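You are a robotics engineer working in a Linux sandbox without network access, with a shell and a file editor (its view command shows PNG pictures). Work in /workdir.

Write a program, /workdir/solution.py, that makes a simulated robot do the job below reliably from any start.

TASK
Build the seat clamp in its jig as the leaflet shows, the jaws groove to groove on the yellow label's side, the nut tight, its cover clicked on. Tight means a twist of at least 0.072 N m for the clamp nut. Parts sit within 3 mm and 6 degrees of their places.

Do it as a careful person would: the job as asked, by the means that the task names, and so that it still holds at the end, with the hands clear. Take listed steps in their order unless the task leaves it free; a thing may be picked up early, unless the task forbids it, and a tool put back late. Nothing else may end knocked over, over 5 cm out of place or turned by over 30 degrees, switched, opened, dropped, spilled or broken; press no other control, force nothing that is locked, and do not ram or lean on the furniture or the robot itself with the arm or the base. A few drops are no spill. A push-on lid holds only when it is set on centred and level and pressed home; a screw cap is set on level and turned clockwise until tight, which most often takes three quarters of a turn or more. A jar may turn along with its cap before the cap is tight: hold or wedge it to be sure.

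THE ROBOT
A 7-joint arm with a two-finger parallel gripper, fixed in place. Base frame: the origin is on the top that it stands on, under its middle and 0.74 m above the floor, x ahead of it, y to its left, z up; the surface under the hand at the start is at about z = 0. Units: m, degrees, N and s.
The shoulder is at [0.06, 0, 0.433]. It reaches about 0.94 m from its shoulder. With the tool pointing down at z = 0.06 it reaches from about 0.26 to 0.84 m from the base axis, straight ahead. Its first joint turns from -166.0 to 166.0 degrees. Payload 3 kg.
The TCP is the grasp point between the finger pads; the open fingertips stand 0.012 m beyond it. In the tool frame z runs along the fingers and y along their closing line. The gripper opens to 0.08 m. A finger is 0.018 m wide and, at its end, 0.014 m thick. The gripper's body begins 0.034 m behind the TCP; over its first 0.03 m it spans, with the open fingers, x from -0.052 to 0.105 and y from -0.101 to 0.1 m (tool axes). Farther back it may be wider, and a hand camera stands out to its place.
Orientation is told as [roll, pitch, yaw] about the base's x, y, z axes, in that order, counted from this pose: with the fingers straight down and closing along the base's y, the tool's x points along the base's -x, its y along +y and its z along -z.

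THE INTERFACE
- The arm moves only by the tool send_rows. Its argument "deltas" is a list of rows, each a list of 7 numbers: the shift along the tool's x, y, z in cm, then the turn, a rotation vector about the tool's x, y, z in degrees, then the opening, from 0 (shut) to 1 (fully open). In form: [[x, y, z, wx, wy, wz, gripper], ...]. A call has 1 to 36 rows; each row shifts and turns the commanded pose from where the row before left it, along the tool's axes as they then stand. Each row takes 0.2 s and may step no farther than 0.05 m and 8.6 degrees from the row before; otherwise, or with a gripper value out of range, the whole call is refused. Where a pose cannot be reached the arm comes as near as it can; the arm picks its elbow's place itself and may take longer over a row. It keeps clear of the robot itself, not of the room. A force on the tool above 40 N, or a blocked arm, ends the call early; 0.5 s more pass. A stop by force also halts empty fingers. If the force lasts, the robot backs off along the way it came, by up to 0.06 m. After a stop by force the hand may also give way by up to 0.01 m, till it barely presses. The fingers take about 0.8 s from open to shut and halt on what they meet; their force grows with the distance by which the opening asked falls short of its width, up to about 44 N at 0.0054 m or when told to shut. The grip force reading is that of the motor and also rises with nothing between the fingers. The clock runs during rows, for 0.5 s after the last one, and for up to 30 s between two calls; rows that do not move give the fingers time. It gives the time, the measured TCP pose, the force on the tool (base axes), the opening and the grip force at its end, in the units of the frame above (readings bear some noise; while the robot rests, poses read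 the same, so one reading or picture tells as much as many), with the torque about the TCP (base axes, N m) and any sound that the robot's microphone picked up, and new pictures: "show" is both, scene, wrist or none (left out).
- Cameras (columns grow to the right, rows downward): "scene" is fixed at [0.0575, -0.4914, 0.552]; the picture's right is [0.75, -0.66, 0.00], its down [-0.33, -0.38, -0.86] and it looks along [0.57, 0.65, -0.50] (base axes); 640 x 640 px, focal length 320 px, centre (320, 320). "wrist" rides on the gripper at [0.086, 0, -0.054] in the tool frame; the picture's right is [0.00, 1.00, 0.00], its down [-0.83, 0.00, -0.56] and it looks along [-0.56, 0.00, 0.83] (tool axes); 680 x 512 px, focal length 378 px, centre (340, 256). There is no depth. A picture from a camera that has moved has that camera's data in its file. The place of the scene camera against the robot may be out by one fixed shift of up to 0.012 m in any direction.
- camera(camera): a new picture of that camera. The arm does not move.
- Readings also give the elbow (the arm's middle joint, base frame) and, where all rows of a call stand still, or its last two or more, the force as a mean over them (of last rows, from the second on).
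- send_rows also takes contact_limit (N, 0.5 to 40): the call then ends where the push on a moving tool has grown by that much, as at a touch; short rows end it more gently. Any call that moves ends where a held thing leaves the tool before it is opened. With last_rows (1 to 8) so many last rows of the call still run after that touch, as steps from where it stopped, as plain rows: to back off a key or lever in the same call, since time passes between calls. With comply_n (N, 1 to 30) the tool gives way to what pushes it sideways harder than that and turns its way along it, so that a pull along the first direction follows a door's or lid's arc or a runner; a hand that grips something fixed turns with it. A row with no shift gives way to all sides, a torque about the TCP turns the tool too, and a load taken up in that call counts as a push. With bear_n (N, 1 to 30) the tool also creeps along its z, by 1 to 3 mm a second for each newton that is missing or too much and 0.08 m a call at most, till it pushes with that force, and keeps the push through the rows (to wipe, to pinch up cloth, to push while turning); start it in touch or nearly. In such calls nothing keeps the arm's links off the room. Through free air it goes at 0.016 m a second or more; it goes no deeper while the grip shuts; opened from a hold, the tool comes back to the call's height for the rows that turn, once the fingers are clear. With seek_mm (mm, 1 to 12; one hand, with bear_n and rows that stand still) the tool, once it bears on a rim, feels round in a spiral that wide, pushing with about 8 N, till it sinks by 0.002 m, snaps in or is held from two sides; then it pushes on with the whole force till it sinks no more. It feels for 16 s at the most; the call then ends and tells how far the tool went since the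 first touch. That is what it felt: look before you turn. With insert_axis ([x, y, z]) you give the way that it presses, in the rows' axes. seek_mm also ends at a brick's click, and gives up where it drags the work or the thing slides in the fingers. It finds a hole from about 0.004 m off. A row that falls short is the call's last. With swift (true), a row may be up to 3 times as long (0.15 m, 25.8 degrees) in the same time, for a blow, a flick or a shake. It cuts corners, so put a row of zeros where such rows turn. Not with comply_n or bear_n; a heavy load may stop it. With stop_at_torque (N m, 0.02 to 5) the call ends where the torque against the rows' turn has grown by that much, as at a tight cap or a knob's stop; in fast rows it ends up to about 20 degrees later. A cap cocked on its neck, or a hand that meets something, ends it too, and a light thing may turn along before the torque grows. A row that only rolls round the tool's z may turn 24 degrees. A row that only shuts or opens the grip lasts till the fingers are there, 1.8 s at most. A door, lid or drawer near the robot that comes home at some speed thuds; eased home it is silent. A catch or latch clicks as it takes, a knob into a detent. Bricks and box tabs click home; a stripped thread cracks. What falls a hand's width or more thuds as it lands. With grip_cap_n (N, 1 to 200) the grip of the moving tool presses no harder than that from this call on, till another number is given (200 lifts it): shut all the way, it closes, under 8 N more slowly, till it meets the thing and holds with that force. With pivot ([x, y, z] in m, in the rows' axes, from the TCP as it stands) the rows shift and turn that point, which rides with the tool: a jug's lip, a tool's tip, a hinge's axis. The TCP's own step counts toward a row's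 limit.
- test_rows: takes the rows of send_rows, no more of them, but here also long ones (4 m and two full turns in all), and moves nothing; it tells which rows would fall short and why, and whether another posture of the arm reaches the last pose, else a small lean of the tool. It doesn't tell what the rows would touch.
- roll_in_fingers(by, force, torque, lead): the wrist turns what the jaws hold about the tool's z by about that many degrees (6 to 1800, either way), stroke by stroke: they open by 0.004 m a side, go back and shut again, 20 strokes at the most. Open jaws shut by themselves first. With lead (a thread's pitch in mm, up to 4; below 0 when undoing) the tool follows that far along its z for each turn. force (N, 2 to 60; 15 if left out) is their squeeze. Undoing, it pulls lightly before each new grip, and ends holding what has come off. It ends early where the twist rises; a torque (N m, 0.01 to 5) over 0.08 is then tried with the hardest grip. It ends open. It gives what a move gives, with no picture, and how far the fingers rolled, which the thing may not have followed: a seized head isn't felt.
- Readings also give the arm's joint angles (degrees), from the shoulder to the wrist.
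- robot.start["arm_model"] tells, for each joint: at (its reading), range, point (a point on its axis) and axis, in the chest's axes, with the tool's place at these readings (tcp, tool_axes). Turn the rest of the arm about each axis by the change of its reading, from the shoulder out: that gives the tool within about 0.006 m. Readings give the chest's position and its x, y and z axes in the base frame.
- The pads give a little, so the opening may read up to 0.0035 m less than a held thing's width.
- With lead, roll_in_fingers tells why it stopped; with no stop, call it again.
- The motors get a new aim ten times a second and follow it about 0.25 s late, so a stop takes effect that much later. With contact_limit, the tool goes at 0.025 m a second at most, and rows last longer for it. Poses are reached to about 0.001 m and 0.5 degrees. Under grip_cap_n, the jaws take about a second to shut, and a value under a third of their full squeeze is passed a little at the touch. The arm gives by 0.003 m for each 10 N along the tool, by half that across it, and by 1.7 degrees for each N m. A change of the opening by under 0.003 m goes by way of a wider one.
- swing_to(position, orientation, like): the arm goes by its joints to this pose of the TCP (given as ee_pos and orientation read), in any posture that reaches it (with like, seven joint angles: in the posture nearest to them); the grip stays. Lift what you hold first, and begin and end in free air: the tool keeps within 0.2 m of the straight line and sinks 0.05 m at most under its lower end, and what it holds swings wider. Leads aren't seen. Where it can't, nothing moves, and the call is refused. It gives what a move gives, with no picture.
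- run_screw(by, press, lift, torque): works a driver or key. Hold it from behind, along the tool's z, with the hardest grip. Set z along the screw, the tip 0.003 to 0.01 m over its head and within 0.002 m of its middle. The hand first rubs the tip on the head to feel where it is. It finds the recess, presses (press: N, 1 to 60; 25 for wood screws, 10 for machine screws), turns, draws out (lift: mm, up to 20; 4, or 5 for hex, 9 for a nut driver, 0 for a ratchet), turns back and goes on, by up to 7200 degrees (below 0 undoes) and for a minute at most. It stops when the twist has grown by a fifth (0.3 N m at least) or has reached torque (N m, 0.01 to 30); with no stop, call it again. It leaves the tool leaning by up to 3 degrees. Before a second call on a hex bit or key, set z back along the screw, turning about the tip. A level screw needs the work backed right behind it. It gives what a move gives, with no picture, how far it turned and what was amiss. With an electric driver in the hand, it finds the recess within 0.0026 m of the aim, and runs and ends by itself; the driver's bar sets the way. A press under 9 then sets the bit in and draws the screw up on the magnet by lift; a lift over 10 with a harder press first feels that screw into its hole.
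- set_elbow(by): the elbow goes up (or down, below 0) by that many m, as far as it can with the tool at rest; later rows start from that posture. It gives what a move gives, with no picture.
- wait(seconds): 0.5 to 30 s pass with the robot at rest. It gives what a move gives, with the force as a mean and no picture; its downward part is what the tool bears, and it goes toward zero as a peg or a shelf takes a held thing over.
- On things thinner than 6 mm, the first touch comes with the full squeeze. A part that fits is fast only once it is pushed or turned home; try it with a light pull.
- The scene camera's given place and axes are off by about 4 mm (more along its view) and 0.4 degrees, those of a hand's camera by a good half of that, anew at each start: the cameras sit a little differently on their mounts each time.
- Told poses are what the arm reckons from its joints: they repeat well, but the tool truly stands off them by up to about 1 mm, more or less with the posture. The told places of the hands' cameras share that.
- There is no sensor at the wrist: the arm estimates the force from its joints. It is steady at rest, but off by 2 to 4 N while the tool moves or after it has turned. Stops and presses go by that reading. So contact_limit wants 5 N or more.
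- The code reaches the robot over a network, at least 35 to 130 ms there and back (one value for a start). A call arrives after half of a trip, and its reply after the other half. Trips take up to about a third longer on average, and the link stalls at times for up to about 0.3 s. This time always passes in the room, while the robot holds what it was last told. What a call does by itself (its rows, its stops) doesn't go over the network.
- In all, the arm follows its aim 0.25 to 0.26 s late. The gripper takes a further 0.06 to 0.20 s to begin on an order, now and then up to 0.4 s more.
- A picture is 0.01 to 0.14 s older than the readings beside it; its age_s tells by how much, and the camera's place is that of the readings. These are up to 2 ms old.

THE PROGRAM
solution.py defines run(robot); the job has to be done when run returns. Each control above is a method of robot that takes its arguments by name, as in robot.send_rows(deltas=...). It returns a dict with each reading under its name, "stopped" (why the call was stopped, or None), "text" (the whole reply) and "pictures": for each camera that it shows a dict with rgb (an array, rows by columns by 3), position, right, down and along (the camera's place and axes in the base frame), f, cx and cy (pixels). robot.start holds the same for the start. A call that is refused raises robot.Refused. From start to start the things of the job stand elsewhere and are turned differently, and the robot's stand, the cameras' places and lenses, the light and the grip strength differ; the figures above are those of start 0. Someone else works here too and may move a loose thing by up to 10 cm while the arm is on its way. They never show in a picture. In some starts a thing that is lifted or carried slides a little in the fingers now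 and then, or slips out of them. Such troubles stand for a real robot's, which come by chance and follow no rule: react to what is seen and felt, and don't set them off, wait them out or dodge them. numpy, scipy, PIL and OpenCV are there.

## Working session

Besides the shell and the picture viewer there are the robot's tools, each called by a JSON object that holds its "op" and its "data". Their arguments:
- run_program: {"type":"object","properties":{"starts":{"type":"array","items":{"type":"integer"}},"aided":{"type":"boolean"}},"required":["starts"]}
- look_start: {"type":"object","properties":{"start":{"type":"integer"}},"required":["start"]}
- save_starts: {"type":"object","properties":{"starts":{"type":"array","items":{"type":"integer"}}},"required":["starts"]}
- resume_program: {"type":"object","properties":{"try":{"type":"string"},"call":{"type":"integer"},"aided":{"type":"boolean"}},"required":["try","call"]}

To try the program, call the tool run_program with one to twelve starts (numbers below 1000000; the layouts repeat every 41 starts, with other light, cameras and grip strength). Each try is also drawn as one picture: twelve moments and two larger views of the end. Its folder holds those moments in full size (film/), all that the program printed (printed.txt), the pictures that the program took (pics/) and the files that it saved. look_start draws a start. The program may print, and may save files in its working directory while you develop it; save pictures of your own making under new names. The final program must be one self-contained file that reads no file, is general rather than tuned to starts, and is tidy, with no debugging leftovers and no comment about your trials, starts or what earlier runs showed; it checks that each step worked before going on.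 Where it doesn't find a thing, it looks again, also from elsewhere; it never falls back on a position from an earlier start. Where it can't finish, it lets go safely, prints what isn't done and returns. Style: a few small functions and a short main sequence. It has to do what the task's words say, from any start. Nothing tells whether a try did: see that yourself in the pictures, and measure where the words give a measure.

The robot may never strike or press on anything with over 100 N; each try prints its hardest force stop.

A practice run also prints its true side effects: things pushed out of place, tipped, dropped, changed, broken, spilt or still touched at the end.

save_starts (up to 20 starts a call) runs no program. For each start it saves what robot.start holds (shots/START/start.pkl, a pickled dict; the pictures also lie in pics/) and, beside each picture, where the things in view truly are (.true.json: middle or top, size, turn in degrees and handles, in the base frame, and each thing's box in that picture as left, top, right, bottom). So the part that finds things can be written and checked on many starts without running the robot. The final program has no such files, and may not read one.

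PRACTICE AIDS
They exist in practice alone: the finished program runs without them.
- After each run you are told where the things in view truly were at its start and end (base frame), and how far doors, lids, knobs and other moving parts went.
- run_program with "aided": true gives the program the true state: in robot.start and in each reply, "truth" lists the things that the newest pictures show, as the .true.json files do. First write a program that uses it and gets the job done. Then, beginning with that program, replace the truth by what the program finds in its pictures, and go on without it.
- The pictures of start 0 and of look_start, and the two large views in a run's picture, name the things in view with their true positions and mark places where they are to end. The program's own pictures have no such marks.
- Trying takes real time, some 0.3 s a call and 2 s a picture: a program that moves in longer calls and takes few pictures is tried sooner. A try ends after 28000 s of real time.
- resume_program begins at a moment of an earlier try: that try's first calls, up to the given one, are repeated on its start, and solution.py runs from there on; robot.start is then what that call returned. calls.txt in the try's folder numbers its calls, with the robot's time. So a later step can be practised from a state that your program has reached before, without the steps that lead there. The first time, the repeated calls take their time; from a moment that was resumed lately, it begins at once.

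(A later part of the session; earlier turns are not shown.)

{"op": "run_program", "data": {"starts": [634,652,621,642,653,616,619,617]}}

```text
start 634: the program ran to its end; ended at 850 s after 463 calls; force stops 0; side effects: none; picture: runs/039_start634/film.png
truly, at the start (base frame, m): square bolt middle [0.718, 0.201, 0.049], turned -135.0 degrees; washer middle [0.576, 0.3, 0.025], turned -135.0 degrees; black jaw middle [0.624, 0.351, 0.028], turned -135.0 degrees; silver jaw middle [0.681, 0.295, 0.028], turned 45.0 degrees; post band middle [0.565, 0.046, 0.024], turned -41.0 degrees; silver jaw middle [0.412, 0.026, 0.028], turned -135.0 degrees; black jaw middle [0.356, 0.083, 0.028], turned 45.0 degrees; washer middle [0.407, 0.131, 0.025], turned -135.0 degrees; clamp nut middle [0.463, 0.074, 0.028], turned -135.0 degrees; nut cover middle [0.266, -0.015, 0.007], turned 72.0 degrees
truly, at the end (base frame, m): silver jaw middle [0.54, 0.168, 0.047], turned 45.0 degrees; post band middle [0.553, 0.155, 0.061], turned -134.0 degrees; black jaw middle [0.54, 0.167, 0.083], turned 48.0 degrees; nut cover middle [0.541, 0.166, 0.097], turned 79.0 degrees; clamp jig middle [0.548, 0.159, 0.033], turned -135.0 degrees; clamp work board middle [0.569, 0.138, 0.015], turned -135.0 degrees; clamp leaflet middle [0.727, -0.079, 0.133], turned -135.0 degrees

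start 652: the program ran to its end; ended at 870 s after 465 calls; force stops 0; side effects: none; picture: runs/039_start652/film.png
truly, at the start (base frame, m): square bolt middle [0.753, 0.237, 0.049], turned -135.0 degrees; washer middle [0.612, 0.336, 0.025], turned -135.0 degrees; black jaw middle [0.66, 0.387, 0.028], turned -135.0 degrees; silver jaw middle [0.716, 0.33, 0.028], turned 45.0 degrees; post band middle [0.793, 0.305, 0.024], turned -54.0 degrees; silver jaw middle [0.448, 0.061, 0.028], turned -135.0 degrees; black jaw middle [0.391, 0.118, 0.028], turned 45.0 degrees; washer middle [0.442, 0.166, 0.025], turned -135.0 degrees; clamp nut middle [0.499, 0.109, 0.028], turned -135.0 degrees; nut cover middle [0.639, -0.039, 0.007], turned 106.0 degrees; clamp jig middle [0.583, 0.194, 0.033], turned -135.0 degrees; clamp work board middle [0.605, 0.173, 0.015], turned -135.0 degrees
truly, at the end (base frame, m): post band middle [0.587, 0.19, 0.061], turned -135.0 degrees; black jaw middle [0.575, 0.202, 0.083], turned 44.0 degrees; nut cover middle [0.576, 0.201, 0.097], turned 93.0 degrees; clamp jig middle [0.583, 0.194, 0.033], turned -135.0 degrees; clamp work board middle [0.605, 0.173, 0.015], turned -135.0 degrees; clamp leaflet middle [0.797, -0.035, 0.133], turned -135.0 degrees

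start 621: the program ran to its end; ended at 961 s after 503 calls; force stops 0; side effects: none; picture: runs/039_start621/film.png
truly, at the start (base frame, m): square bolt middle [0.682, 0.237, 0.049], turned -135.0 degrees; washer middle [0.541, 0.336, 0.025], turned -135.0 degrees; black jaw middle [0.589, 0.387, 0.028], turned -135.0 degrees; silver jaw middle [0.646, 0.33, 0.028], turned 45.0 degrees; post band middle [0.5, 0.367, 0.019], turned -45.0 degrees; silver jaw middle [0.377, 0.061, 0.028], turned -135.0 degrees; black jaw middle [0.32, 0.118, 0.028], turned 45.0 degrees; washer middle [0.371, 0.166, 0.025], turned -135.0 degrees; clamp nut middle [0.428, 0.11, 0.028], turned -135.0 degrees; nut cover middle [0.362, 0.265, 0.007], turned -179.0 degrees; clamp jig middle [0.513, 0.194, 0.033], turned -135.0 degrees; clamp work board middle [0.534, 0.173, 0.015], turned -135.0 degrees
truly, at the end (base frame, m): post band middle [0.517, 0.19, 0.061], turned -132.0 degrees; black jaw middle [0.504, 0.202, 0.083], turned 44.0 degrees; nut cover middle [0.505, 0.201, 0.097], turned 22.0 degrees; clamp jig middle [0.513, 0.194, 0.033], turned -135.0 degrees; clamp work board middle [0.534, 0.173, 0.015], turned -135.0 degrees; clamp leaflet middle [0.735, -0.02, 0.133], turned -134.0 degrees

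start 642: the program ran to its end; ended at 876 s after 445 calls; force stops 0; side effects: none; picture: runs/039_start642/film.png
truly, at the start (base frame, m): square bolt middle [0.753, 0.237, 0.049], turned -135.0 degrees; washer middle [0.612, 0.336, 0.025], turned -135.0 degrees; black jaw middle [0.66, 0.387, 0.028], turned -135.0 degrees; silver jaw middle [0.716, 0.33, 0.028], turned 45.0 degrees; post band middle [0.787, 0.396, 0.02], turned -28.0 degrees; silver jaw middle [0.448, 0.061, 0.028], turned -135.0 degrees; black jaw middle [0.391, 0.118, 0.028], turned 45.0 degrees; washer middle [0.442, 0.166, 0.025], turned -135.0 degrees; clamp nut middle [0.499, 0.109, 0.028], turned -135.0 degrees; nut cover middle [0.682, 0.114, 0.019], turned -78.0 degrees; clamp leaflet middle [0.799, -0.021, 0.133], turned -135.0 degrees; clamp work board middle [0.605, 0.173, 0.015], turned -135.0 degrees; clamp jig middle [0.583, 0.194, 0.033], turned -135.0 degrees
truly, at the end (base frame, m): black jaw middle [0.575, 0.203, 0.04], turned -137.0 degrees; silver jaw middle [0.575, 0.202, 0.047], turned 43.0 degrees; post band middle [0.588, 0.19, 0.061], turned -134.0 degrees; silver jaw middle [0.575, 0.202, 0.075], turned -135.0 degrees; black jaw middle [0.575, 0.202, 0.083], turned 45.0 degrees; nut cover middle [0.576, 0.201, 0.097], turned -121.0 degrees; clamp jig middle [0.583, 0.194, 0.033], turned -135.0 degrees; clamp work board middle [0.605, 0.173, 0.015], turned -135.0 degrees; clamp leaflet middle [0.799, -0.021, 0.133], turned -135.0 degrees
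band: its place in the fingers is unclear; trying again

start 653: the program ran to its end; ended at 926 s after 495 calls; force stops 0; side effects: none; picture: runs/039_start653/film.png
truly, at the start (base frame, m): square bolt middle [0.753, 0.237, 0.049], turned -135.0 degrees; washer middle [0.612, 0.336, 0.025], turned -135.0 degrees; black jaw middle [0.66, 0.387, 0.028], turned -135.0 degrees; silver jaw middle [0.716, 0.33, 0.028], turned 45.0 degrees; post band middle [0.796, 0.39, 0.019], turned -48.0 degrees; silver jaw middle [0.448, 0.061, 0.028], turned -135.0 degrees; black jaw middle [0.391, 0.118, 0.028], turned 45.0 degrees; washer middle [0.442, 0.166, 0.025], turned -135.0 degrees; clamp nut middle [0.499, 0.109, 0.028], turned -135.0 degrees; nut cover middle [0.456, 0.225, 0.019], turned -20.0 degrees; clamp jig middle [0.583, 0.194, 0.033], turned -135.0 degrees; clamp work board middle [0.605, 0.173, 0.015], turned -135.0 degrees; clamp leaflet middle [0.801, -0.023, 0.133], turned -134.0 degrees
truly, at the end (base frame, m): silver jaw middle [0.575, 0.202, 0.047], turned 45.0 degrees; post band middle [0.588, 0.19, 0.061], turned -133.0 degrees; black jaw middle [0.575, 0.202, 0.083], turned 45.0 degrees; nut cover middle [0.576, 0.201, 0.097], turned -28.0 degrees; clamp jig middle [0.583, 0.194, 0.033], turned -135.0 degrees; clamp work board middle [0.605, 0.173, 0.015], turned -135.0 degrees; clamp leaflet middle [0.801, -0.023, 0.133], turned -134.0 degrees
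band: stopped in row 11: the held thing left the tool; the commanded pose is now the measured one; trying again

start 616: the program ran to its end; ended at 855 s after 470 calls; force stops 0; side effects: none; picture: runs/039_start616/film.png
truly, at the start (base frame, m): square bolt middle [0.202, -0.647, 0.049], turned 135.0 degrees; washer middle [0.301, -0.505, 0.025], turned 135.0 degrees; black jaw middle [0.352, -0.554, 0.028], turned 135.0 degrees; silver jaw middle [0.295, -0.61, 0.028], turned -45.0 degrees; post band middle [0.136, -0.683, 0.024], turned -112.0 degrees; silver jaw middle [0.026, -0.342, 0.028], turned 135.0 degrees; black jaw middle [0.083, -0.285, 0.028], turned -45.0 degrees; washer middle [0.131, -0.336, 0.025], turned 135.0 degrees; clamp nut middle [0.074, -0.392, 0.028], turned 135.0 degrees; nut cover middle [0.112, -0.576, 0.019], turned 6.0 degrees
truly, at the end (base frame, m): silver jaw middle [0.168, -0.469, 0.047], turned -46.0 degrees; post band middle [0.155, -0.482, 0.061], turned 136.0 degrees; black jaw middle [0.168, -0.469, 0.083], turned -46.0 degrees; nut cover middle [0.167, -0.47, 0.097], turned 24.0 degrees; clamp jig middle [0.159, -0.477, 0.033], turned 135.0 degrees; clamp work board middle [0.138, -0.498, 0.015], turned 135.0 degrees; clamp leaflet middle [-0.081, -0.666, 0.133], turned 134.0 degrees

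start 619: the program ran to its end; ended at 952 s after 486 calls; force stops 1, the hardest at 40 N; side effects: none; picture: runs/039_start619/film.png
truly, at the start (base frame, m): square bolt middle [0.753, 0.237, 0.049], turned -135.0 degrees; washer middle [0.612, 0.336, 0.025], turned -135.0 degrees; black jaw middle [0.66, 0.387, 0.028], turned -135.0 degrees; silver jaw middle [0.716, 0.33, 0.028], turned 45.0 degrees; post band middle [0.552, 0.043, 0.024], turned 54.0 degrees; silver jaw middle [0.448, 0.061, 0.028], turned -135.0 degrees; black jaw middle [0.391, 0.118, 0.028], turned 45.0 degrees; washer middle [0.442, 0.166, 0.025], turned -135.0 degrees; clamp nut middle [0.499, 0.109, 0.028], turned -135.0 degrees; nut cover middle [0.278, 0.096, 0.007], turned 40.0 degrees; clamp leaflet middle [0.781, -0.028, 0.133], turned -135.0 degrees; clamp jig middle [0.583, 0.194, 0.033], turned -135.0 degrees; clamp work board middle [0.605, 0.173, 0.015], turned -135.0 degrees
truly, at the end (base frame, m): black jaw middle [0.575, 0.203, 0.04], turned -135.0 degrees; silver jaw middle [0.575, 0.203, 0.047], turned 45.0 degrees; post band middle [0.588, 0.19, 0.061], turned -135.0 degrees; silver jaw middle [0.575, 0.202, 0.075], turned -134.0 degrees; black jaw middle [0.575, 0.202, 0.083], turned 46.0 degrees; nut cover middle [0.576, 0.201, 0.097], turned 1.0 degrees; clamp jig middle [0.583, 0.194, 0.033], turned -135.0 degrees; clamp work board middle [0.605, 0.173, 0.015], turned -135.0 degrees; clamp leaflet middle [0.781, -0.028, 0.133], turned -135.0 degrees
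upper silver jaw: stopped in row 8: the held thing left the tool; the commanded pose is now the measured one; trying again
upper silver jaw: stopped in row 1: the force on the tool passed its limit at 40 N (the readings are from after the stop); the commanded pose is now the measured one; trying again

start 617: the program ran to its end; ended at 863 s after 458 calls; force stops 0; side effects: none; picture: runs/039_start617/film.png
truly, at the start (base frame, m): square bolt middle [0.647, 0.201, 0.049], turned -135.0 degrees; washer middle [0.506, 0.3, 0.025], turned -135.0 degrees; black jaw middle [0.554, 0.351, 0.028], turned -135.0 degrees; silver jaw middle [0.61, 0.295, 0.028], turned 45.0 degrees; post band middle [0.573, 0.006, 0.024], turned 120.0 degrees; silver jaw middle [0.342, 0.026, 0.028], turned -135.0 degrees; black jaw middle [0.285, 0.083, 0.028], turned 45.0 degrees; washer middle [0.336, 0.131, 0.025], turned -135.0 degrees; clamp nut middle [0.392, 0.074, 0.028], turned -135.0 degrees; nut cover middle [0.47, 0.001, 0.019], turned 39.0 degrees; clamp jig middle [0.477, 0.159, 0.033], turned -135.0 degrees; clamp work board middle [0.499, 0.138, 0.015], turned -135.0 degrees
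truly, at the end (base frame, m): post band middle [0.482, 0.155, 0.061], turned -134.0 degrees; black jaw middle [0.469, 0.167, 0.083], turned 46.0 degrees; nut cover middle [0.47, 0.166, 0.097], turned 46.0 degrees; clamp jig middle [0.477, 0.159, 0.033], turned -135.0 degrees; clamp work board middle [0.499, 0.138, 0.015], turned -135.0 degrees; clamp leaflet middle [0.693, -0.057, 0.133], turned -135.0 degrees
band: it has moved; trying again
```

```bash
cd /workdir && md5sum solution.py dev/solution_039.py && wc -l solution.py && ls runs | tail -20
```

```text
ff3e77d1111e75716c7d76b7a9aa9003  solution.py
ff3e77d1111e75716c7d76b7a9aa9003  dev/solution_039.py
1276 solution.py
037_start208
037_start306
037_start308
037_start395
038_start511
038_start513
038_start520
038_start524
038_start526
038_start527
038_start531
038_start532
039_start616
039_start617
039_start619
039_start621
039_start634
039_start642
039_start652
039_start653
```

```bash
cd /workdir && sed -n 1,420p solution.py
```

```text
"""Builds the seat clamp in its jig.

Lengths are in mm and angles in degrees. Poses are 4 x 4 matrices in the robot's base frame. The jig's own frame
lies on the table under the pocket, with the yellow label towards -y and the leaflet towards +y.
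"""
from contextlib import suppress
from dataclasses import dataclass, field
from functools import cached_property, reduce
from itertools import islice, product

import cv2
import numpy as np
from numpy.linalg import inv
from scipy.optimize import least_squares
from scipy.spatial.transform import Rotation


class Trouble(Exception):
    """A step went wrong, and may be tried again."""


class Missing(Exception):
    """A thing can't be found anywhere."""


# ---------------------------------------------------------------- geometry

def shift(x=0.0, y=0.0, z=0.0):
    pose = np.eye(4)
    pose[:3, 3] = x, y, z
    return pose


def turn(axes, angles):
    pose = np.eye(4)
    pose[:3, :3] = Rotation.from_euler(axes, angles, degrees=True).as_matrix()
    return pose


def apply(pose, points):
    return np.asarray(points) @ np.swapaxes(pose[..., :3, :3], -1, -2) + pose[..., None, :3, 3]


def nudged(pose, change, axes=np.eye(3)):
    """The pose, shifted and turned about its own origin by six numbers that count along the given axes."""
    result = shift(*(pose[:3, 3] + axes @ change[:3]))
    result[:3, :3] = Rotation.from_rotvec(axes @ change[3:], degrees=True).as_matrix() @ pose[:3, :3]
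    return result


def difference(start, end):
    """The shift and the turn that lead from one pose to another, in the first one's axes."""
    step = inv(start) @ end
    return np.r_[step[:3, 3], Rotation.from_matrix(step[:3, :3]).as_rotvec(degrees=True)]


def length(vectors):
    return np.linalg.norm(vectors, axis=-1)


def unit(vectors):
    return vectors / (length(vectors)[..., None] + 1e-9)


def angle_of(x, y):
    return np.degrees(np.arctan2(y, x))


def wrapped(angle):
    return (angle + 180) % 360 - 180


def lattice(step, *ranges):
    """Points that fill a box."""
    axes = [np.linspace(low, high, int(round((high - low) / step)) + 1) for low, high in ranges]
    return np.stack(np.meshgrid(*axes), -1).reshape(-1, len(ranges))


# ---------------------------------------------------------------- shapes, as distances that are negative inside

def union(*shapes):
    return reduce(np.minimum, shapes)


def common(*shapes):
    return reduce(np.maximum, shapes)


def radius(a, b):
    return np.sqrt(a * a + b * b)


def box(x, y, z, half_x, half_y, half_z):
    return common(abs(x) - half_x, abs(y) - half_y, abs(z) - half_z)


def bolt_shape(x, y, z):
    """Head down."""
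    shank = common(box(x, y, z + 6, 4, 4, 30.5), (abs(x) + abs(y) - 7.1) * 0.707)
    thread = common(radius(x, y) - 3.8, abs(z) - 37)
    return union(box(x, y, z + 31.7, 6.4, 6.4, 5), shank, thread)


def washer_shape(x, y, z):
    return common(abs(radius(x, y) - 8.3) - 2.8, abs(z) - 1)


def jaw_shape(x, y, z, half_width, half_height):
    """Groove up, at the -y end."""
    plate = common(radius(x, np.maximum(y, 0)) - half_width, -3.75 - half_width - y, abs(z) - half_height)
    return common(plate, 4.45 - common(abs(x), abs(y)), 3.5 - radius(y + 11.9, z - half_height - 1.3))


def black_jaw_shape(x, y, z):
    return jaw_shape(x, y, z, 14.7, 3.45)


def silver_jaw_shape(x, y, z):
    serration = abs(np.sin(9 * np.arctan2(y, x))) * radius(x, y) / 9 - 0.6
    return common(jaw_shape(x, y, z, 14.9, 3.8), -common(serration, abs(radius(x, y) - 10.6) - 3, z + 2.6))


def band_shape(x, y, z):
    """The ears' holes on the z axis, the loop towards +y."""
    outside = union(radius(y - 29.1, z) - 13.35, common(abs(z) - 9.9, y - 29.1))
    return common(outside, -1.8 - outside, radius(x, np.minimum(y, 0)) - 11, 5.6 - radius(x, y))


def nut_shape(x, y, z):
    """Flange down, flats towards x."""
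    hexagon = common(abs(x), 0.5 * abs(x) + 0.866 * abs(y)) - 6.5
    flange = common(radius(x, y) - 8.6, z + 3.2)
    return common(union(hexagon, flange), 4.2 - radius(x, y), abs(z) - 4.2)


def cover_shape(x, y, z):
    """Open side down."""
    outside = radius(np.maximum(radius(x, y) - 8.7, 0), np.maximum(z - 3.6, 0)) - 3
    return common(outside, -6.6 - z, -common(radius(x, y) - 9.8, z - 3))


def normals(shape, points):
    here = shape(*points.T)
    return unit(np.stack([shape(*(points + step).T) - here for step in np.eye(3) * 0.01], -1))


class Solid:
    """A shape with points on its skin and the edges that it shows."""

    def __init__(self, shape):
        self.shape = shape
        points = lattice(1.5, (-18, 18), (-21, 45), (-39, 39))
        points = points[abs(shape(*points.T)) < 0.8]
        for _ in range(3):
            points = points - shape(*points.T)[:, None] * normals(shape, points)
        self.skin = points
        self.middle = (points.min(0) + points.max(0)) / 2
        self.size = length(points - self.middle).max() + 1.5

    def trace(self, eye, rays):
        """How far each ray goes till it meets the shape; infinite where it misses."""
        distance = length(self.middle - eye)
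        depth, going = np.full(len(rays), distance - self.size), np.arange(len(rays))
        for _ in range(50):
            gap = self.shape(*(eye + rays[going] * depth[going, None]).T.astype("f4", order="C"))
            depth[going] += gap
            going = going[(gap > 0.02) & (depth[going] < distance + self.size)]
        depth[self.shape(*(eye + rays * depth[:, None]).T) > 0.1] = np.inf
        return depth

    def edges(self, eye, spacing):
        """Points and directions of the outline and creases seen from the eye, all in the solid's frame."""
        ahead = self.middle - eye
        right = unit(np.cross(ahead, (0.9, 0.4, 0.1)))
        down = unit(np.cross(ahead, right))
        count = int(2 * self.size / spacing)
        steps = np.linspace(-self.size, self.size, 3 * count + 1)
        rays = unit(ahead + steps[None, :, None] * right + steps[:, None, None] * down)
        depth = self.trace(eye, rays.reshape(-1, 3)).reshape(rays.shape[:2])
        met = np.isfinite(depth)
        points = eye + rays[met] * depth[met, None]
        facing = normals(self.shape, points)
        planes = np.zeros((*met.shape, 4), "f4")
        planes[met] = np.c_[facing, (facing * (points - self.middle)).sum(1) / 10]
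        falling, rising = planes[1:, 1:] - planes[:-1, :-1], planes[:-1, 1:] - planes[1:, :-1]
        tensor = edge_tensor((falling + rising) / 2, (falling - rising) / 2)
        marked = tensor[..., 2:] > 0.16
        nearest = union(depth[1:, 1:], depth[:-1, :-1], depth[:-1, 1:], depth[1:, :-1])[..., None]
        points = eye + (rays[1:, 1:] + rays[:-1, :-1]) / 2 * np.where(marked, nearest, 0)
        cells = (np.dstack([points, tensor[..., :2], marked]) * marked).reshape(count, 3, count, 3, 6).sum((1, 3))
        cells = cells[cells[..., 5] > 1]
        angle = np.arctan2(cells[:, 4:5], cells[:, 3:4]) / 2
        return cells[:, :3] / cells[:, 5:], np.cos(angle) * down - np.sin(angle) * right


class JigMarks:
    """The rims of the jig's label and of its top."""
    size = 40

    @staticmethod
    def edges(eye, spacing):
        points, directions = [], []
        for y, half_x, half_y in ((-29.8, 30.2, 7.05), (10, 49.9, 49.9)):
            corners = np.array([(-1, -1, 0), (1, -1, 0), (1, 1, 0), (-1, 1, 0)]) * (half_x, half_y, 0) + (0, y, JIG_TOP)
            for start, end in zip(corners, np.roll(corners, 1, axis=0)):
                shares = np.linspace(0.1, 0.9, int(min(length(end - start), 50) / spacing))
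                points += [start + share * (end - start) for share in shares]
                directions += [unit(end - start)] * len(shares)
        return np.array(points), np.array(directions)


# ---------------------------------------------------------------- the parts and the work board

BOARD_TOP, JIG_TOP, BOLT_TIP = 12, 34, 98
NUT_TRAVEL = 7.6
POCKET_PLAY = 2.5  # the nut drags the bolt and the jaws clockwise by this angle; the cover turns them back
PEGS = ((-190, -70), (-190, 10), (-120, -70), (-120, 0), (120, -70), (120, 10), (190, -70), (190, 10))
FIXTURES = [  # middle, half sizes and top, in the jig's frame
    (0, 40, 280, 150, BOARD_TOP),
    (0, 10, 60, 20, 23), (0, 10, 20, 60, 23),  # cleats
    (0, 10, 50, 50, JIG_TOP), (0, 29, 14, 7, 54),  # jig and cradle
    (-150, 100, 13, 13, 23), (-120, 29, 8, 5, 21),  # bolt stand and band rest
    *((x, y, half, half, top) for x, y in PEGS for half, top in ((7, 24), (3, 29))),  # pegs and their pins
]
CONTRAST, BLUE, RED = range(3)
PAD_SPOTS = ((0, 3, 0), (0, 7, 0.4), (0, 11, 1), (6.5, 9.5, 1.4), (-6.5, 9.5, 1.4))  # tool x, tool z, cost


@dataclass
class Pinch:
    """Two opposite places on a part: the closing line is the y axis of the frame."""
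    frame: np.ndarray
    width: float
    cost: float = 0.0
    for_fitting: bool = True


def grasps_at(pinches, pad_spots):
    """Tool poses in a part's frame for each pinch, lean and spot on the pads, with a wide and a narrow opening."""
    ways = [(turn("ZY", (side, pitch)) @ shift(-x, 0, -z), cost)
            for side, pitch, (x, z, cost) in product((0, 180), range(0, 360, 5), pad_spots)]
    return np.rec.fromrecords([
        (pinch.frame @ way, pinch.width, pinch.width + room, pinch.cost + cost + cramp, pinch.for_fitting)
        for pinch, (way, cost), (room, cramp) in product(pinches, ways, ((15, 0), (6, 0.8)))
    ], dtype=[("pose", float, (4, 4)), ("width", float), ("opening", float), ("cost", float), ("for_fitting", bool)])


class Kind:
    """A sort of part: its shape, the turns that leave it the same, how it lies, and how it can be held."""

    def __init__(self, shape, pinches, rests, least_match, spin=360, reversible=False, colour=CONTRAST, pads=PAD_SPOTS):
        self.solid, self.least_match, self.colour = Solid(shape), least_match, colour
        self.is_round, self.reversible = spin < 90, reversible
        flips = (0, 180) if reversible else (0,)
        self.alike = [turn("zy", angles) for angles in product(range(0, 360, spin), flips)]
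        self.rests = [self.laid_down(turn("xy", angles) @ shift(*-self.solid.middle)) for angles in rests]
        self.grasps = grasps_at(pinches, pads)

    def laid_down(self, pose):
        return shift(z=-self.heights(pose)[0]) @ pose

    def upright(self, pose):
        """Of the poses that look the same, the one with z up or x down and, for a round part on its side, y level."""
        if self.reversible and pose[2, 2] < pose[2, 0]:
            pose = pose @ turn("y", 180)
        if self.is_round and abs(pose[2, 2]) < 0.9:
            pose = pose @ turn("z", angle_of(pose[2, 0], pose[2, 1]))
        return pose

    def heights(self, pose):
        z = apply(pose, self.solid.skin)[:, 2]
        return z.min(), z.max()


@dataclass(eq=False)
class Part:
    name: str
    kind: Kind
    seat: np.ndarray  # where it is put, in the jig's frame
    peg: np.ndarray = None  # its holder on the board, where it is looked for first
    entry: float = BOLT_TIP  # the height of what it goes onto or into
    travel: float = 0.0  # how far it is screwed down from its seat
    snaps: bool = False
    pose: np.ndarray = None  # None while its place is unknown
    failed_grips: list = field(default_factory=list)

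    @property
    def middle(self):
        return apply(self.pose, self.kind.solid.middle)[0]


def all_round(width, z=0.0, cost=0.0):
    return [Pinch(shift(z=z) @ turn("z", angle), width, cost) for angle in range(0, 180, 30)]


def bolt_kind():
    pinches = [Pinch(shift(z=z) @ turn("z", angle), 8, cost) for z, cost in ((14, 0), (25, 2)) for angle in (0, 90)]
    return Kind(bolt_shape, pinches, rests=[(0, 92), (0, 0)], least_match=0.27, spin=90)


def washer_kind():
    return Kind(washer_shape, all_round(22), rests=[(0, 0)], least_match=0.28, spin=30, reversible=True)


def jaw_kind(shape):
    pinches = [Pinch(shift(y=-3) @ turn("z", 90), 30), Pinch(shift(y=-1.9), 33.7, cost=0.8)]
    return Kind(shape, pinches, rests=[(0, 0), (90, 0), (180, 0), (0, 90), (0, -90)], least_match=0.28)


def band_kind():
    pinches = [Pinch(shift(0, 21, 10) @ turn("z", 90), 22),
               Pinch(shift(0, 15.5, 3) @ turn("x", -12.6), 54.4, cost=1, for_fitting=False),
               Pinch(shift(y=29.1) @ turn("x", 90), 26.7, for_fitting=False)]
    return Kind(band_shape, pinches, rests=[(5, 0), (0, 90)], least_match=0.3, reversible=True, colour=BLUE,
                pads=PAD_SPOTS[:2])


def nut_kind():
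    flats = [Pinch(turn("z", angle), 13) for angle in (30, 90, 150)]
    corners = [Pinch(turn("z", angle), 15, cost=2) for angle in (0, 60, 120)]
    return Kind(nut_shape, flats + corners, rests=[(0, 0), (0, 105), (0, 180)], least_match=0.34, spin=30,
                pads=((0, 10.3, 0), *PAD_SPOTS[3:]))


def cover_kind():
    pinches = all_round(23.4) + all_round(23.4, z=-3, cost=0.5)
    return Kind(cover_shape, pinches, rests=[(0, 0), (0, 90), (0, 180)], least_match=0.33, spin=30, colour=RED)


def clamp_parts():
    """The parts in the leaflet's order."""
    washer, black, silver = washer_kind(), jaw_kind(black_jaw_shape), jaw_kind(silver_jaw_shape)
    over, ahead = turn("y", 180), turn("z", POCKET_PLAY)
    return [
        Part("bolt", bolt_kind(), shift(z=61.2), shift(-150, 100, 49.2), entry=JIG_TOP),
        Part("lower washer", washer, shift(z=35.4), shift(-120, -70, 25.4)),
        Part("lower black jaw", black, shift(z=39.9) @ ahead, shift(-190, -70, 27.9)),
        Part("lower silver jaw", silver, shift(z=47.4) @ ahead @ over, shift(-190, 10, 28.4) @ over),
        Part("band", band_kind(), shift(z=61.4)),
        Part("upper silver jaw", silver, shift(z=75.4), shift(190, 10, 28.4)),
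        Part("upper black jaw", black, shift(z=82.9) @ over, shift(190, -70, 27.9) @ over),
        Part("upper washer", washer, shift(z=87.4), shift(120, -70, 25.4)),
        Part("nut", nut_kind(), shift(z=92.4 + NUT_TRAVEL), shift(120, 10, 28.4), travel=NUT_TRAVEL),
        Part("cover", cover_kind(), shift(z=96.7), snaps=True),
    ]


# ---------------------------------------------------------------- pictures

ROUGH, FINE = 1.6, 0.7  # spacing of the points on a model's edges
JIG_MATCH = 0.36


def edge_tensor(across, down):
    """From slopes in several channels: the doubled edge angle's cosine and sine times the energy, and the energy."""
    xx, xy, yy = (across * across).sum(-1), (across * down).sum(-1), (down * down).sum(-1)
    return np.dstack([xx - yy, 2 * xy, xx + yy])


def doubled(across):
    return np.stack([across[:, 0] ** 2 - across[:, 1] ** 2, 2 * across[:, 0] * across[:, 1]], -1)


def sample(image, pixels):
    """The image's values at rows of pixels; zero outside it."""
    return cv2.remap(image, pixels.astype("f4"), None, cv2.INTER_LINEAR)


def blurred(image, sigma):
    return cv2.GaussianBlur(image.astype("f4"), (0, 0), sigma)


def widened(image, margin):
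    return cv2.dilate(image, cv2.getStructuringElement(cv2.MORPH_ELLIPSE, (2 * margin + 1,) * 2))


class View:
    """A picture and the pose of its camera."""

    def __init__(self, picture, camera):
        self.rgb, self.camera = picture["rgb"], camera
        self.focal, self.centre = picture["f"], np.array([picture["cx"], picture["cy"]]) - 0.5

    def pixels(self, points):
        local = (points - self.camera[:3, 3]) @ self.camera[:3, :3]
        return local[..., :2] / np.maximum(local[..., 2:], 1) * self.focal + self.centre

    def ground(self, pixels, height):
        """Where the pixels' rays meet a level plane."""
        rays = np.c_[(pixels - self.centre) / self.focal, np.ones(len(pixels))] @ self.camera[:3, :3].T
        return self.camera[:3, 3] + rays * (height - self.camera[2, 3]) / np.minimum(rays[:, 2:], -0.01)

    @cached_property
    def tones(self):
        """Logarithms of red, green and blue, whose differences don't change with the light."""
        return np.log(blurred(self.rgb, 1) + 10)

    @cached_property
    def tensor(self):
        smooth = blurred(self.rgb, 0.7)
        light = blurred(self.rgb.mean(2), 4)[..., None] + 25
        return edge_tensor(*(cv2.Scharr(smooth, -1, *way) / 32 / light for way in ((1, 0), (0, 1))))

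    @cached_property
    def faint(self):
        """The energy of an edge that barely stands out from the picture's grain."""
        return 6 * float(np.percentile(self.tensor[::4, ::4, 2], 40)) + 1e-4

    @cached_property
    def directions(self):
        """For each spacing, doubled edge angles as vectors that are nearly of unit length along any clear edge."""
        energy = self.tensor[..., 2] + 1e-9
        sharp = 1 - cv2.morphologyEx(energy, cv2.MORPH_OPEN, np.ones((7, 7))) / energy
        fine = self.tensor[..., :2] * (sharp ** 2 / (cv2.dilate(energy, np.ones((3, 3))) + self.faint))[..., None]
        return {FINE: fine, ROUGH: blurred(fine, 2.2)}

    def outline(self, solid, pose, spacing):
        """The solid's edges here: their points in its own frame, and their normals in the picture."""
        points, directions = solid.edges((inv(pose) @ self.camera)[:3, 3], spacing)
        along = unit(self.pixels(apply(pose, points + directions)) - self.pixels(apply(pose, points)))
```

{"op": "run_program", "data": {"starts": [701,706,711,716,721,726,731,736]}}

```text
start 701: the program ran to its end; ended at 919 s after 486 calls; force stops 0; side effects: none; picture: runs/040_start701/film.png
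truly, at the start (base frame, m): square bolt middle [0.753, 0.237, 0.049], turned -135.0 degrees; washer middle [0.612, 0.336, 0.025], turned -135.0 degrees; black jaw middle [0.66, 0.387, 0.028], turned -135.0 degrees; silver jaw middle [0.716, 0.33, 0.028], turned 45.0 degrees; post band middle [0.552, 0.043, 0.024], turned 54.0 degrees; silver jaw middle [0.448, 0.061, 0.028], turned -135.0 degrees; black jaw middle [0.391, 0.118, 0.028], turned 45.0 degrees; washer middle [0.442, 0.166, 0.025], turned -135.0 degrees; nut cover middle [0.278, 0.096, 0.007], turned 40.0 degrees
truly, at the end (base frame, m): silver jaw middle [0.575, 0.203, 0.047], turned 45.0 degrees; post band middle [0.587, 0.19, 0.061], turned -134.0 degrees; black jaw middle [0.575, 0.202, 0.083], turned 44.0 degrees; nut cover middle [0.576, 0.201, 0.097], turned -5.0 degrees; clamp jig middle [0.583, 0.194, 0.033], turned -135.0 degrees; clamp work board middle [0.605, 0.173, 0.015], turned -135.0 degrees; clamp leaflet middle [0.781, -0.028, 0.133], turned -135.0 degrees
lower silver jaw: stopped in row 3: the held thing left the tool; the commanded pose is now the measured one; trying again
band: it has moved; trying again

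start 706: the program ran to its end; ended at 753 s after 417 calls; force stops 0; side effects: none; picture: runs/040_start706/film.png
truly, at the start (base frame, m): square bolt middle [0.65, -0.165, 0.049], turned -180.0 degrees; washer middle [0.62, 0.005, 0.025], turned 180.0 degrees; black jaw middle [0.69, 0.007, 0.028], turned 180.0 degrees; silver jaw middle [0.69, -0.073, 0.028], turned 0.0 degrees; post band middle [0.595, 0.079, 0.012], turned -179.0 degrees; silver jaw middle [0.31, -0.073, 0.028], turned 180.0 degrees; black jaw middle [0.31, 0.007, 0.028], turned 0.0 degrees; washer middle [0.38, 0.005, 0.025], turned 180.0 degrees; clamp nut middle [0.38, -0.075, 0.028], turned 180.0 degrees; nut cover middle [0.402, 0.084, 0.007], turned 70.0 degrees; clamp leaflet middle [0.492, -0.386, 0.133], turned -179.0 degrees; clamp jig middle [0.5, -0.075, 0.033], turned 180.0 degrees; clamp work board middle [0.5, -0.105, 0.015], turned 180.0 degrees
truly, at the end (base frame, m): silver jaw middle [0.5, -0.063, 0.047], turned -1.0 degrees; post band middle [0.5, -0.081, 0.061], turned -180.0 degrees; black jaw middle [0.5, -0.063, 0.083], turned -2.0 degrees; nut cover middle [0.5, -0.065, 0.097], turned 54.0 degrees; clamp jig middle [0.5, -0.075, 0.033], turned 180.0 degrees; clamp work board middle [0.5, -0.105, 0.015], turned -180.0 degrees; clamp leaflet middle [0.492, -0.386, 0.133], turned -179.0 degrees

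start 711: the program ran to its end; ended at 845 s after 446 calls; force stops 0; side effects: none; picture: runs/040_start711/film.png
truly, at the start (base frame, m): square bolt middle [0.682, 0.237, 0.049], turned -135.0 degrees; washer middle [0.541, 0.336, 0.025], turned -135.0 degrees; black jaw middle [0.589, 0.387, 0.028], turned -135.0 degrees; silver jaw middle [0.646, 0.33, 0.028], turned 45.0 degrees; post band middle [0.488, 0.311, 0.024], turned -27.0 degrees; silver jaw middle [0.377, 0.061, 0.028], turned -135.0 degrees; black jaw middle [0.32, 0.118, 0.028], turned 45.0 degrees; washer middle [0.371, 0.166, 0.025], turned -135.0 degrees; clamp nut middle [0.428, 0.11, 0.028], turned -135.0 degrees; nut cover middle [0.71, 0.174, 0.019], turned 91.0 degrees; clamp jig middle [0.513, 0.194, 0.033], turned -135.0 degrees; clamp work board middle [0.534, 0.173, 0.015], turned -135.0 degrees
truly, at the end (base frame, m): silver jaw middle [0.504, 0.203, 0.047], turned 43.0 degrees; post band middle [0.517, 0.19, 0.061], turned -134.0 degrees; silver jaw middle [0.504, 0.203, 0.075], turned -135.0 degrees; black jaw middle [0.504, 0.203, 0.083], turned 44.0 degrees; nut cover middle [0.505, 0.202, 0.097], turned 107.0 degrees; clamp jig middle [0.513, 0.194, 0.033], turned -135.0 degrees; clamp work board middle [0.534, 0.173, 0.015], turned -135.0 degrees; clamp leaflet middle [0.73, -0.02, 0.133], turned -134.0 degrees

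start 716: the program ran to its end; ended at 868 s after 479 calls; force stops 0; side effects: none; picture: runs/040_start716/film.png
truly, at the start (base frame, m): square bolt middle [0.718, 0.201, 0.049], turned -135.0 degrees; washer middle [0.576, 0.3, 0.025], turned -135.0 degrees; black jaw middle [0.624, 0.351, 0.028], turned -135.0 degrees; silver jaw middle [0.681, 0.295, 0.028], turned 45.0 degrees; post band middle [0.565, 0.046, 0.024], turned -41.0 degrees; silver jaw middle [0.412, 0.026, 0.028], turned -135.0 degrees; black jaw middle [0.356, 0.083, 0.028], turned 45.0 degrees; washer middle [0.407, 0.131, 0.025], turned -135.0 degrees; clamp nut middle [0.463, 0.074, 0.028], turned -135.0 degrees; nut cover middle [0.266, -0.015, 0.007], turned 72.0 degrees; clamp jig middle [0.548, 0.159, 0.033], turned -135.0 degrees; clamp work board middle [0.569, 0.138, 0.015], turned -135.0 degrees
truly, at the end (base frame, m): silver jaw middle [0.539, 0.167, 0.047], turned 43.0 degrees; post band middle [0.552, 0.155, 0.061], turned -134.0 degrees; silver jaw middle [0.54, 0.167, 0.075], turned -136.0 degrees; black jaw middle [0.54, 0.167, 0.083], turned 44.0 degrees; nut cover middle [0.541, 0.166, 0.097], turned -88.0 degrees; clamp jig middle [0.548, 0.159, 0.033], turned -135.0 degrees; clamp work board middle [0.569, 0.138, 0.015], turned -135.0 degrees; clamp leaflet middle [0.727, -0.079, 0.133], turned -135.0 degrees

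start 721: the program ran to its end; ended at 770 s after 420 calls; force stops 0; side effects: none; picture: runs/040_start721/film.png
truly, at the start (base frame, m): square bolt middle [0.753, 0.237, 0.049], turned -135.0 degrees; washer middle [0.612, 0.336, 0.025], turned -135.0 degrees; black jaw middle [0.66, 0.387, 0.028], turned -135.0 degrees; silver jaw middle [0.716, 0.33, 0.028], turned 45.0 degrees; post band middle [0.713, 0.185, 0.024], turned -128.0 degrees; silver jaw middle [0.448, 0.061, 0.028], turned -135.0 degrees; black jaw middle [0.391, 0.118, 0.028], turned 45.0 degrees; washer middle [0.442, 0.166, 0.025], turned -135.0 degrees; clamp nut middle [0.499, 0.109, 0.028], turned -135.0 degrees; nut cover middle [0.808, 0.231, 0.019], turned -17.0 degrees; clamp leaflet middle [0.772, -0.041, 0.133], turned -135.0 degrees; clamp jig middle [0.583, 0.194, 0.033], turned -135.0 degrees; clamp work board middle [0.605, 0.173, 0.015], turned -135.0 degrees
truly, at the end (base frame, m): silver jaw middle [0.576, 0.203, 0.047], turned 45.0 degrees; post band middle [0.588, 0.19, 0.061], turned -134.0 degrees; black jaw middle [0.575, 0.203, 0.083], turned 46.0 degrees; nut cover middle [0.576, 0.201, 0.097], turned 2.0 degrees; clamp jig middle [0.583, 0.194, 0.033], turned -135.0 degrees; clamp work board middle [0.605, 0.173, 0.015], turned -135.0 degrees; clamp leaflet middle [0.772, -0.041, 0.133], turned -135.0 degrees

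start 726: the program ran to its end; ended at 899 s after 469 calls; force stops 0; side effects: none; picture: runs/040_start726/film.png
truly, at the start (base frame, m): square bolt middle [0.612, 0.378, 0.049], turned -135.0 degrees; washer middle [0.47, 0.477, 0.025], turned -135.0 degrees; black jaw middle [0.518, 0.528, 0.028], turned -135.0 degrees; silver jaw middle [0.575, 0.472, 0.028], turned 45.0 degrees; post band middle [0.594, 0.558, 0.024], turned 179.0 degrees; silver jaw middle [0.306, 0.203, 0.028], turned -135.0 degrees; black jaw middle [0.25, 0.259, 0.028], turned 45.0 degrees; washer middle [0.301, 0.308, 0.025], turned -135.0 degrees; clamp nut middle [0.357, 0.251, 0.028], turned -135.0 degrees; nut cover middle [0.472, 0.191, 0.019], turned -172.0 degrees; clamp leaflet middle [0.668, 0.128, 0.133], turned -133.0 degrees; clamp work board middle [0.463, 0.315, 0.015], turned -135.0 degrees; clamp jig middle [0.442, 0.336, 0.033], turned -135.0 degrees
truly, at the end (base frame, m): black jaw middle [0.433, 0.344, 0.04], turned -137.0 degrees; silver jaw middle [0.434, 0.344, 0.047], turned 46.0 degrees; post band middle [0.447, 0.332, 0.061], turned -133.0 degrees; silver jaw middle [0.434, 0.345, 0.075], turned -135.0 degrees; black jaw middle [0.434, 0.344, 0.083], turned 45.0 degrees; nut cover middle [0.435, 0.343, 0.097], turned -152.0 degrees; clamp jig middle [0.442, 0.336, 0.033], turned -135.0 degrees; clamp work board middle [0.463, 0.315, 0.015], turned -135.0 degrees; clamp leaflet middle [0.668, 0.128, 0.133], turned -133.0 degrees
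band: it has moved; trying again

start 731: the program ran to its end; ended at 781 s after 420 calls; force stops 0; side effects: none; picture: runs/040_start731/film.png
truly, at the start (base frame, m): square bolt middle [0.6, -0.265, 0.049], turned -180.0 degrees; washer middle [0.57, -0.095, 0.025], turned 180.0 degrees; black jaw middle [0.64, -0.093, 0.028], turned 180.0 degrees; silver jaw middle [0.64, -0.173, 0.028], turned 0.0 degrees; post band middle [0.651, -0.025, 0.012], turned -129.0 degrees; silver jaw middle [0.26, -0.173, 0.028], turned 180.0 degrees; black jaw middle [0.26, -0.093, 0.028], turned 0.0 degrees; washer middle [0.33, -0.095, 0.025], turned 180.0 degrees; clamp nut middle [0.33, -0.175, 0.028], turned 180.0 degrees; nut cover middle [0.227, -0.272, 0.019], turned -52.0 degrees; clamp leaflet middle [0.427, -0.476, 0.133], turned -179.0 degrees; clamp work board middle [0.45, -0.205, 0.015], turned 180.0 degrees; clamp jig middle [0.45, -0.175, 0.033], turned 180.0 degrees
truly, at the end (base frame, m): silver jaw middle [0.45, -0.163, 0.047], turned -2.0 degrees; post band middle [0.45, -0.181, 0.061], turned -179.0 degrees; black jaw middle [0.45, -0.163, 0.083], turned 0.0 degrees; nut cover middle [0.45, -0.165, 0.097], turned -39.0 degrees; clamp jig middle [0.45, -0.175, 0.033], turned 180.0 degrees; clamp work board middle [0.45, -0.205, 0.015], turned 180.0 degrees; clamp leaflet middle [0.427, -0.476, 0.133], turned -179.0 degrees

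start 736: the program ran to its end; ended at 764 s after 420 calls; force stops 0; side effects: none; picture: runs/040_start736/film.png
truly, at the start (base frame, m): square bolt middle [0.718, 0.202, 0.049], turned -135.0 degrees; washer middle [0.576, 0.301, 0.025], turned -135.0 degrees; black jaw middle [0.624, 0.351, 0.028], turned -135.0 degrees; silver jaw middle [0.681, 0.295, 0.028], turned 45.0 degrees; post band middle [0.75, 0.25, 0.024], turned -141.0 degrees; silver jaw middle [0.412, 0.026, 0.028], turned -135.0 degrees; black jaw middle [0.356, 0.083, 0.028], turned 45.0 degrees; washer middle [0.407, 0.131, 0.025], turned -135.0 degrees; clamp nut middle [0.463, 0.074, 0.028], turned -135.0 degrees; nut cover middle [0.281, 0.156, 0.007], turned -55.0 degrees; clamp leaflet middle [0.755, -0.062, 0.133], turned -134.0 degrees
truly, at the end (base frame, m): silver jaw middle [0.539, 0.168, 0.047], turned 46.0 degrees; post band middle [0.552, 0.155, 0.061], turned -134.0 degrees; silver jaw middle [0.539, 0.167, 0.075], turned -135.0 degrees; black jaw middle [0.539, 0.168, 0.083], turned 45.0 degrees; nut cover middle [0.541, 0.167, 0.097], turned -104.0 degrees; clamp jig middle [0.548, 0.159, 0.033], turned -135.0 degrees; clamp work board middle [0.569, 0.138, 0.015], turned -135.0 degrees; clamp leaflet middle [0.755, -0.062, 0.133], turned -134.0 degrees
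```

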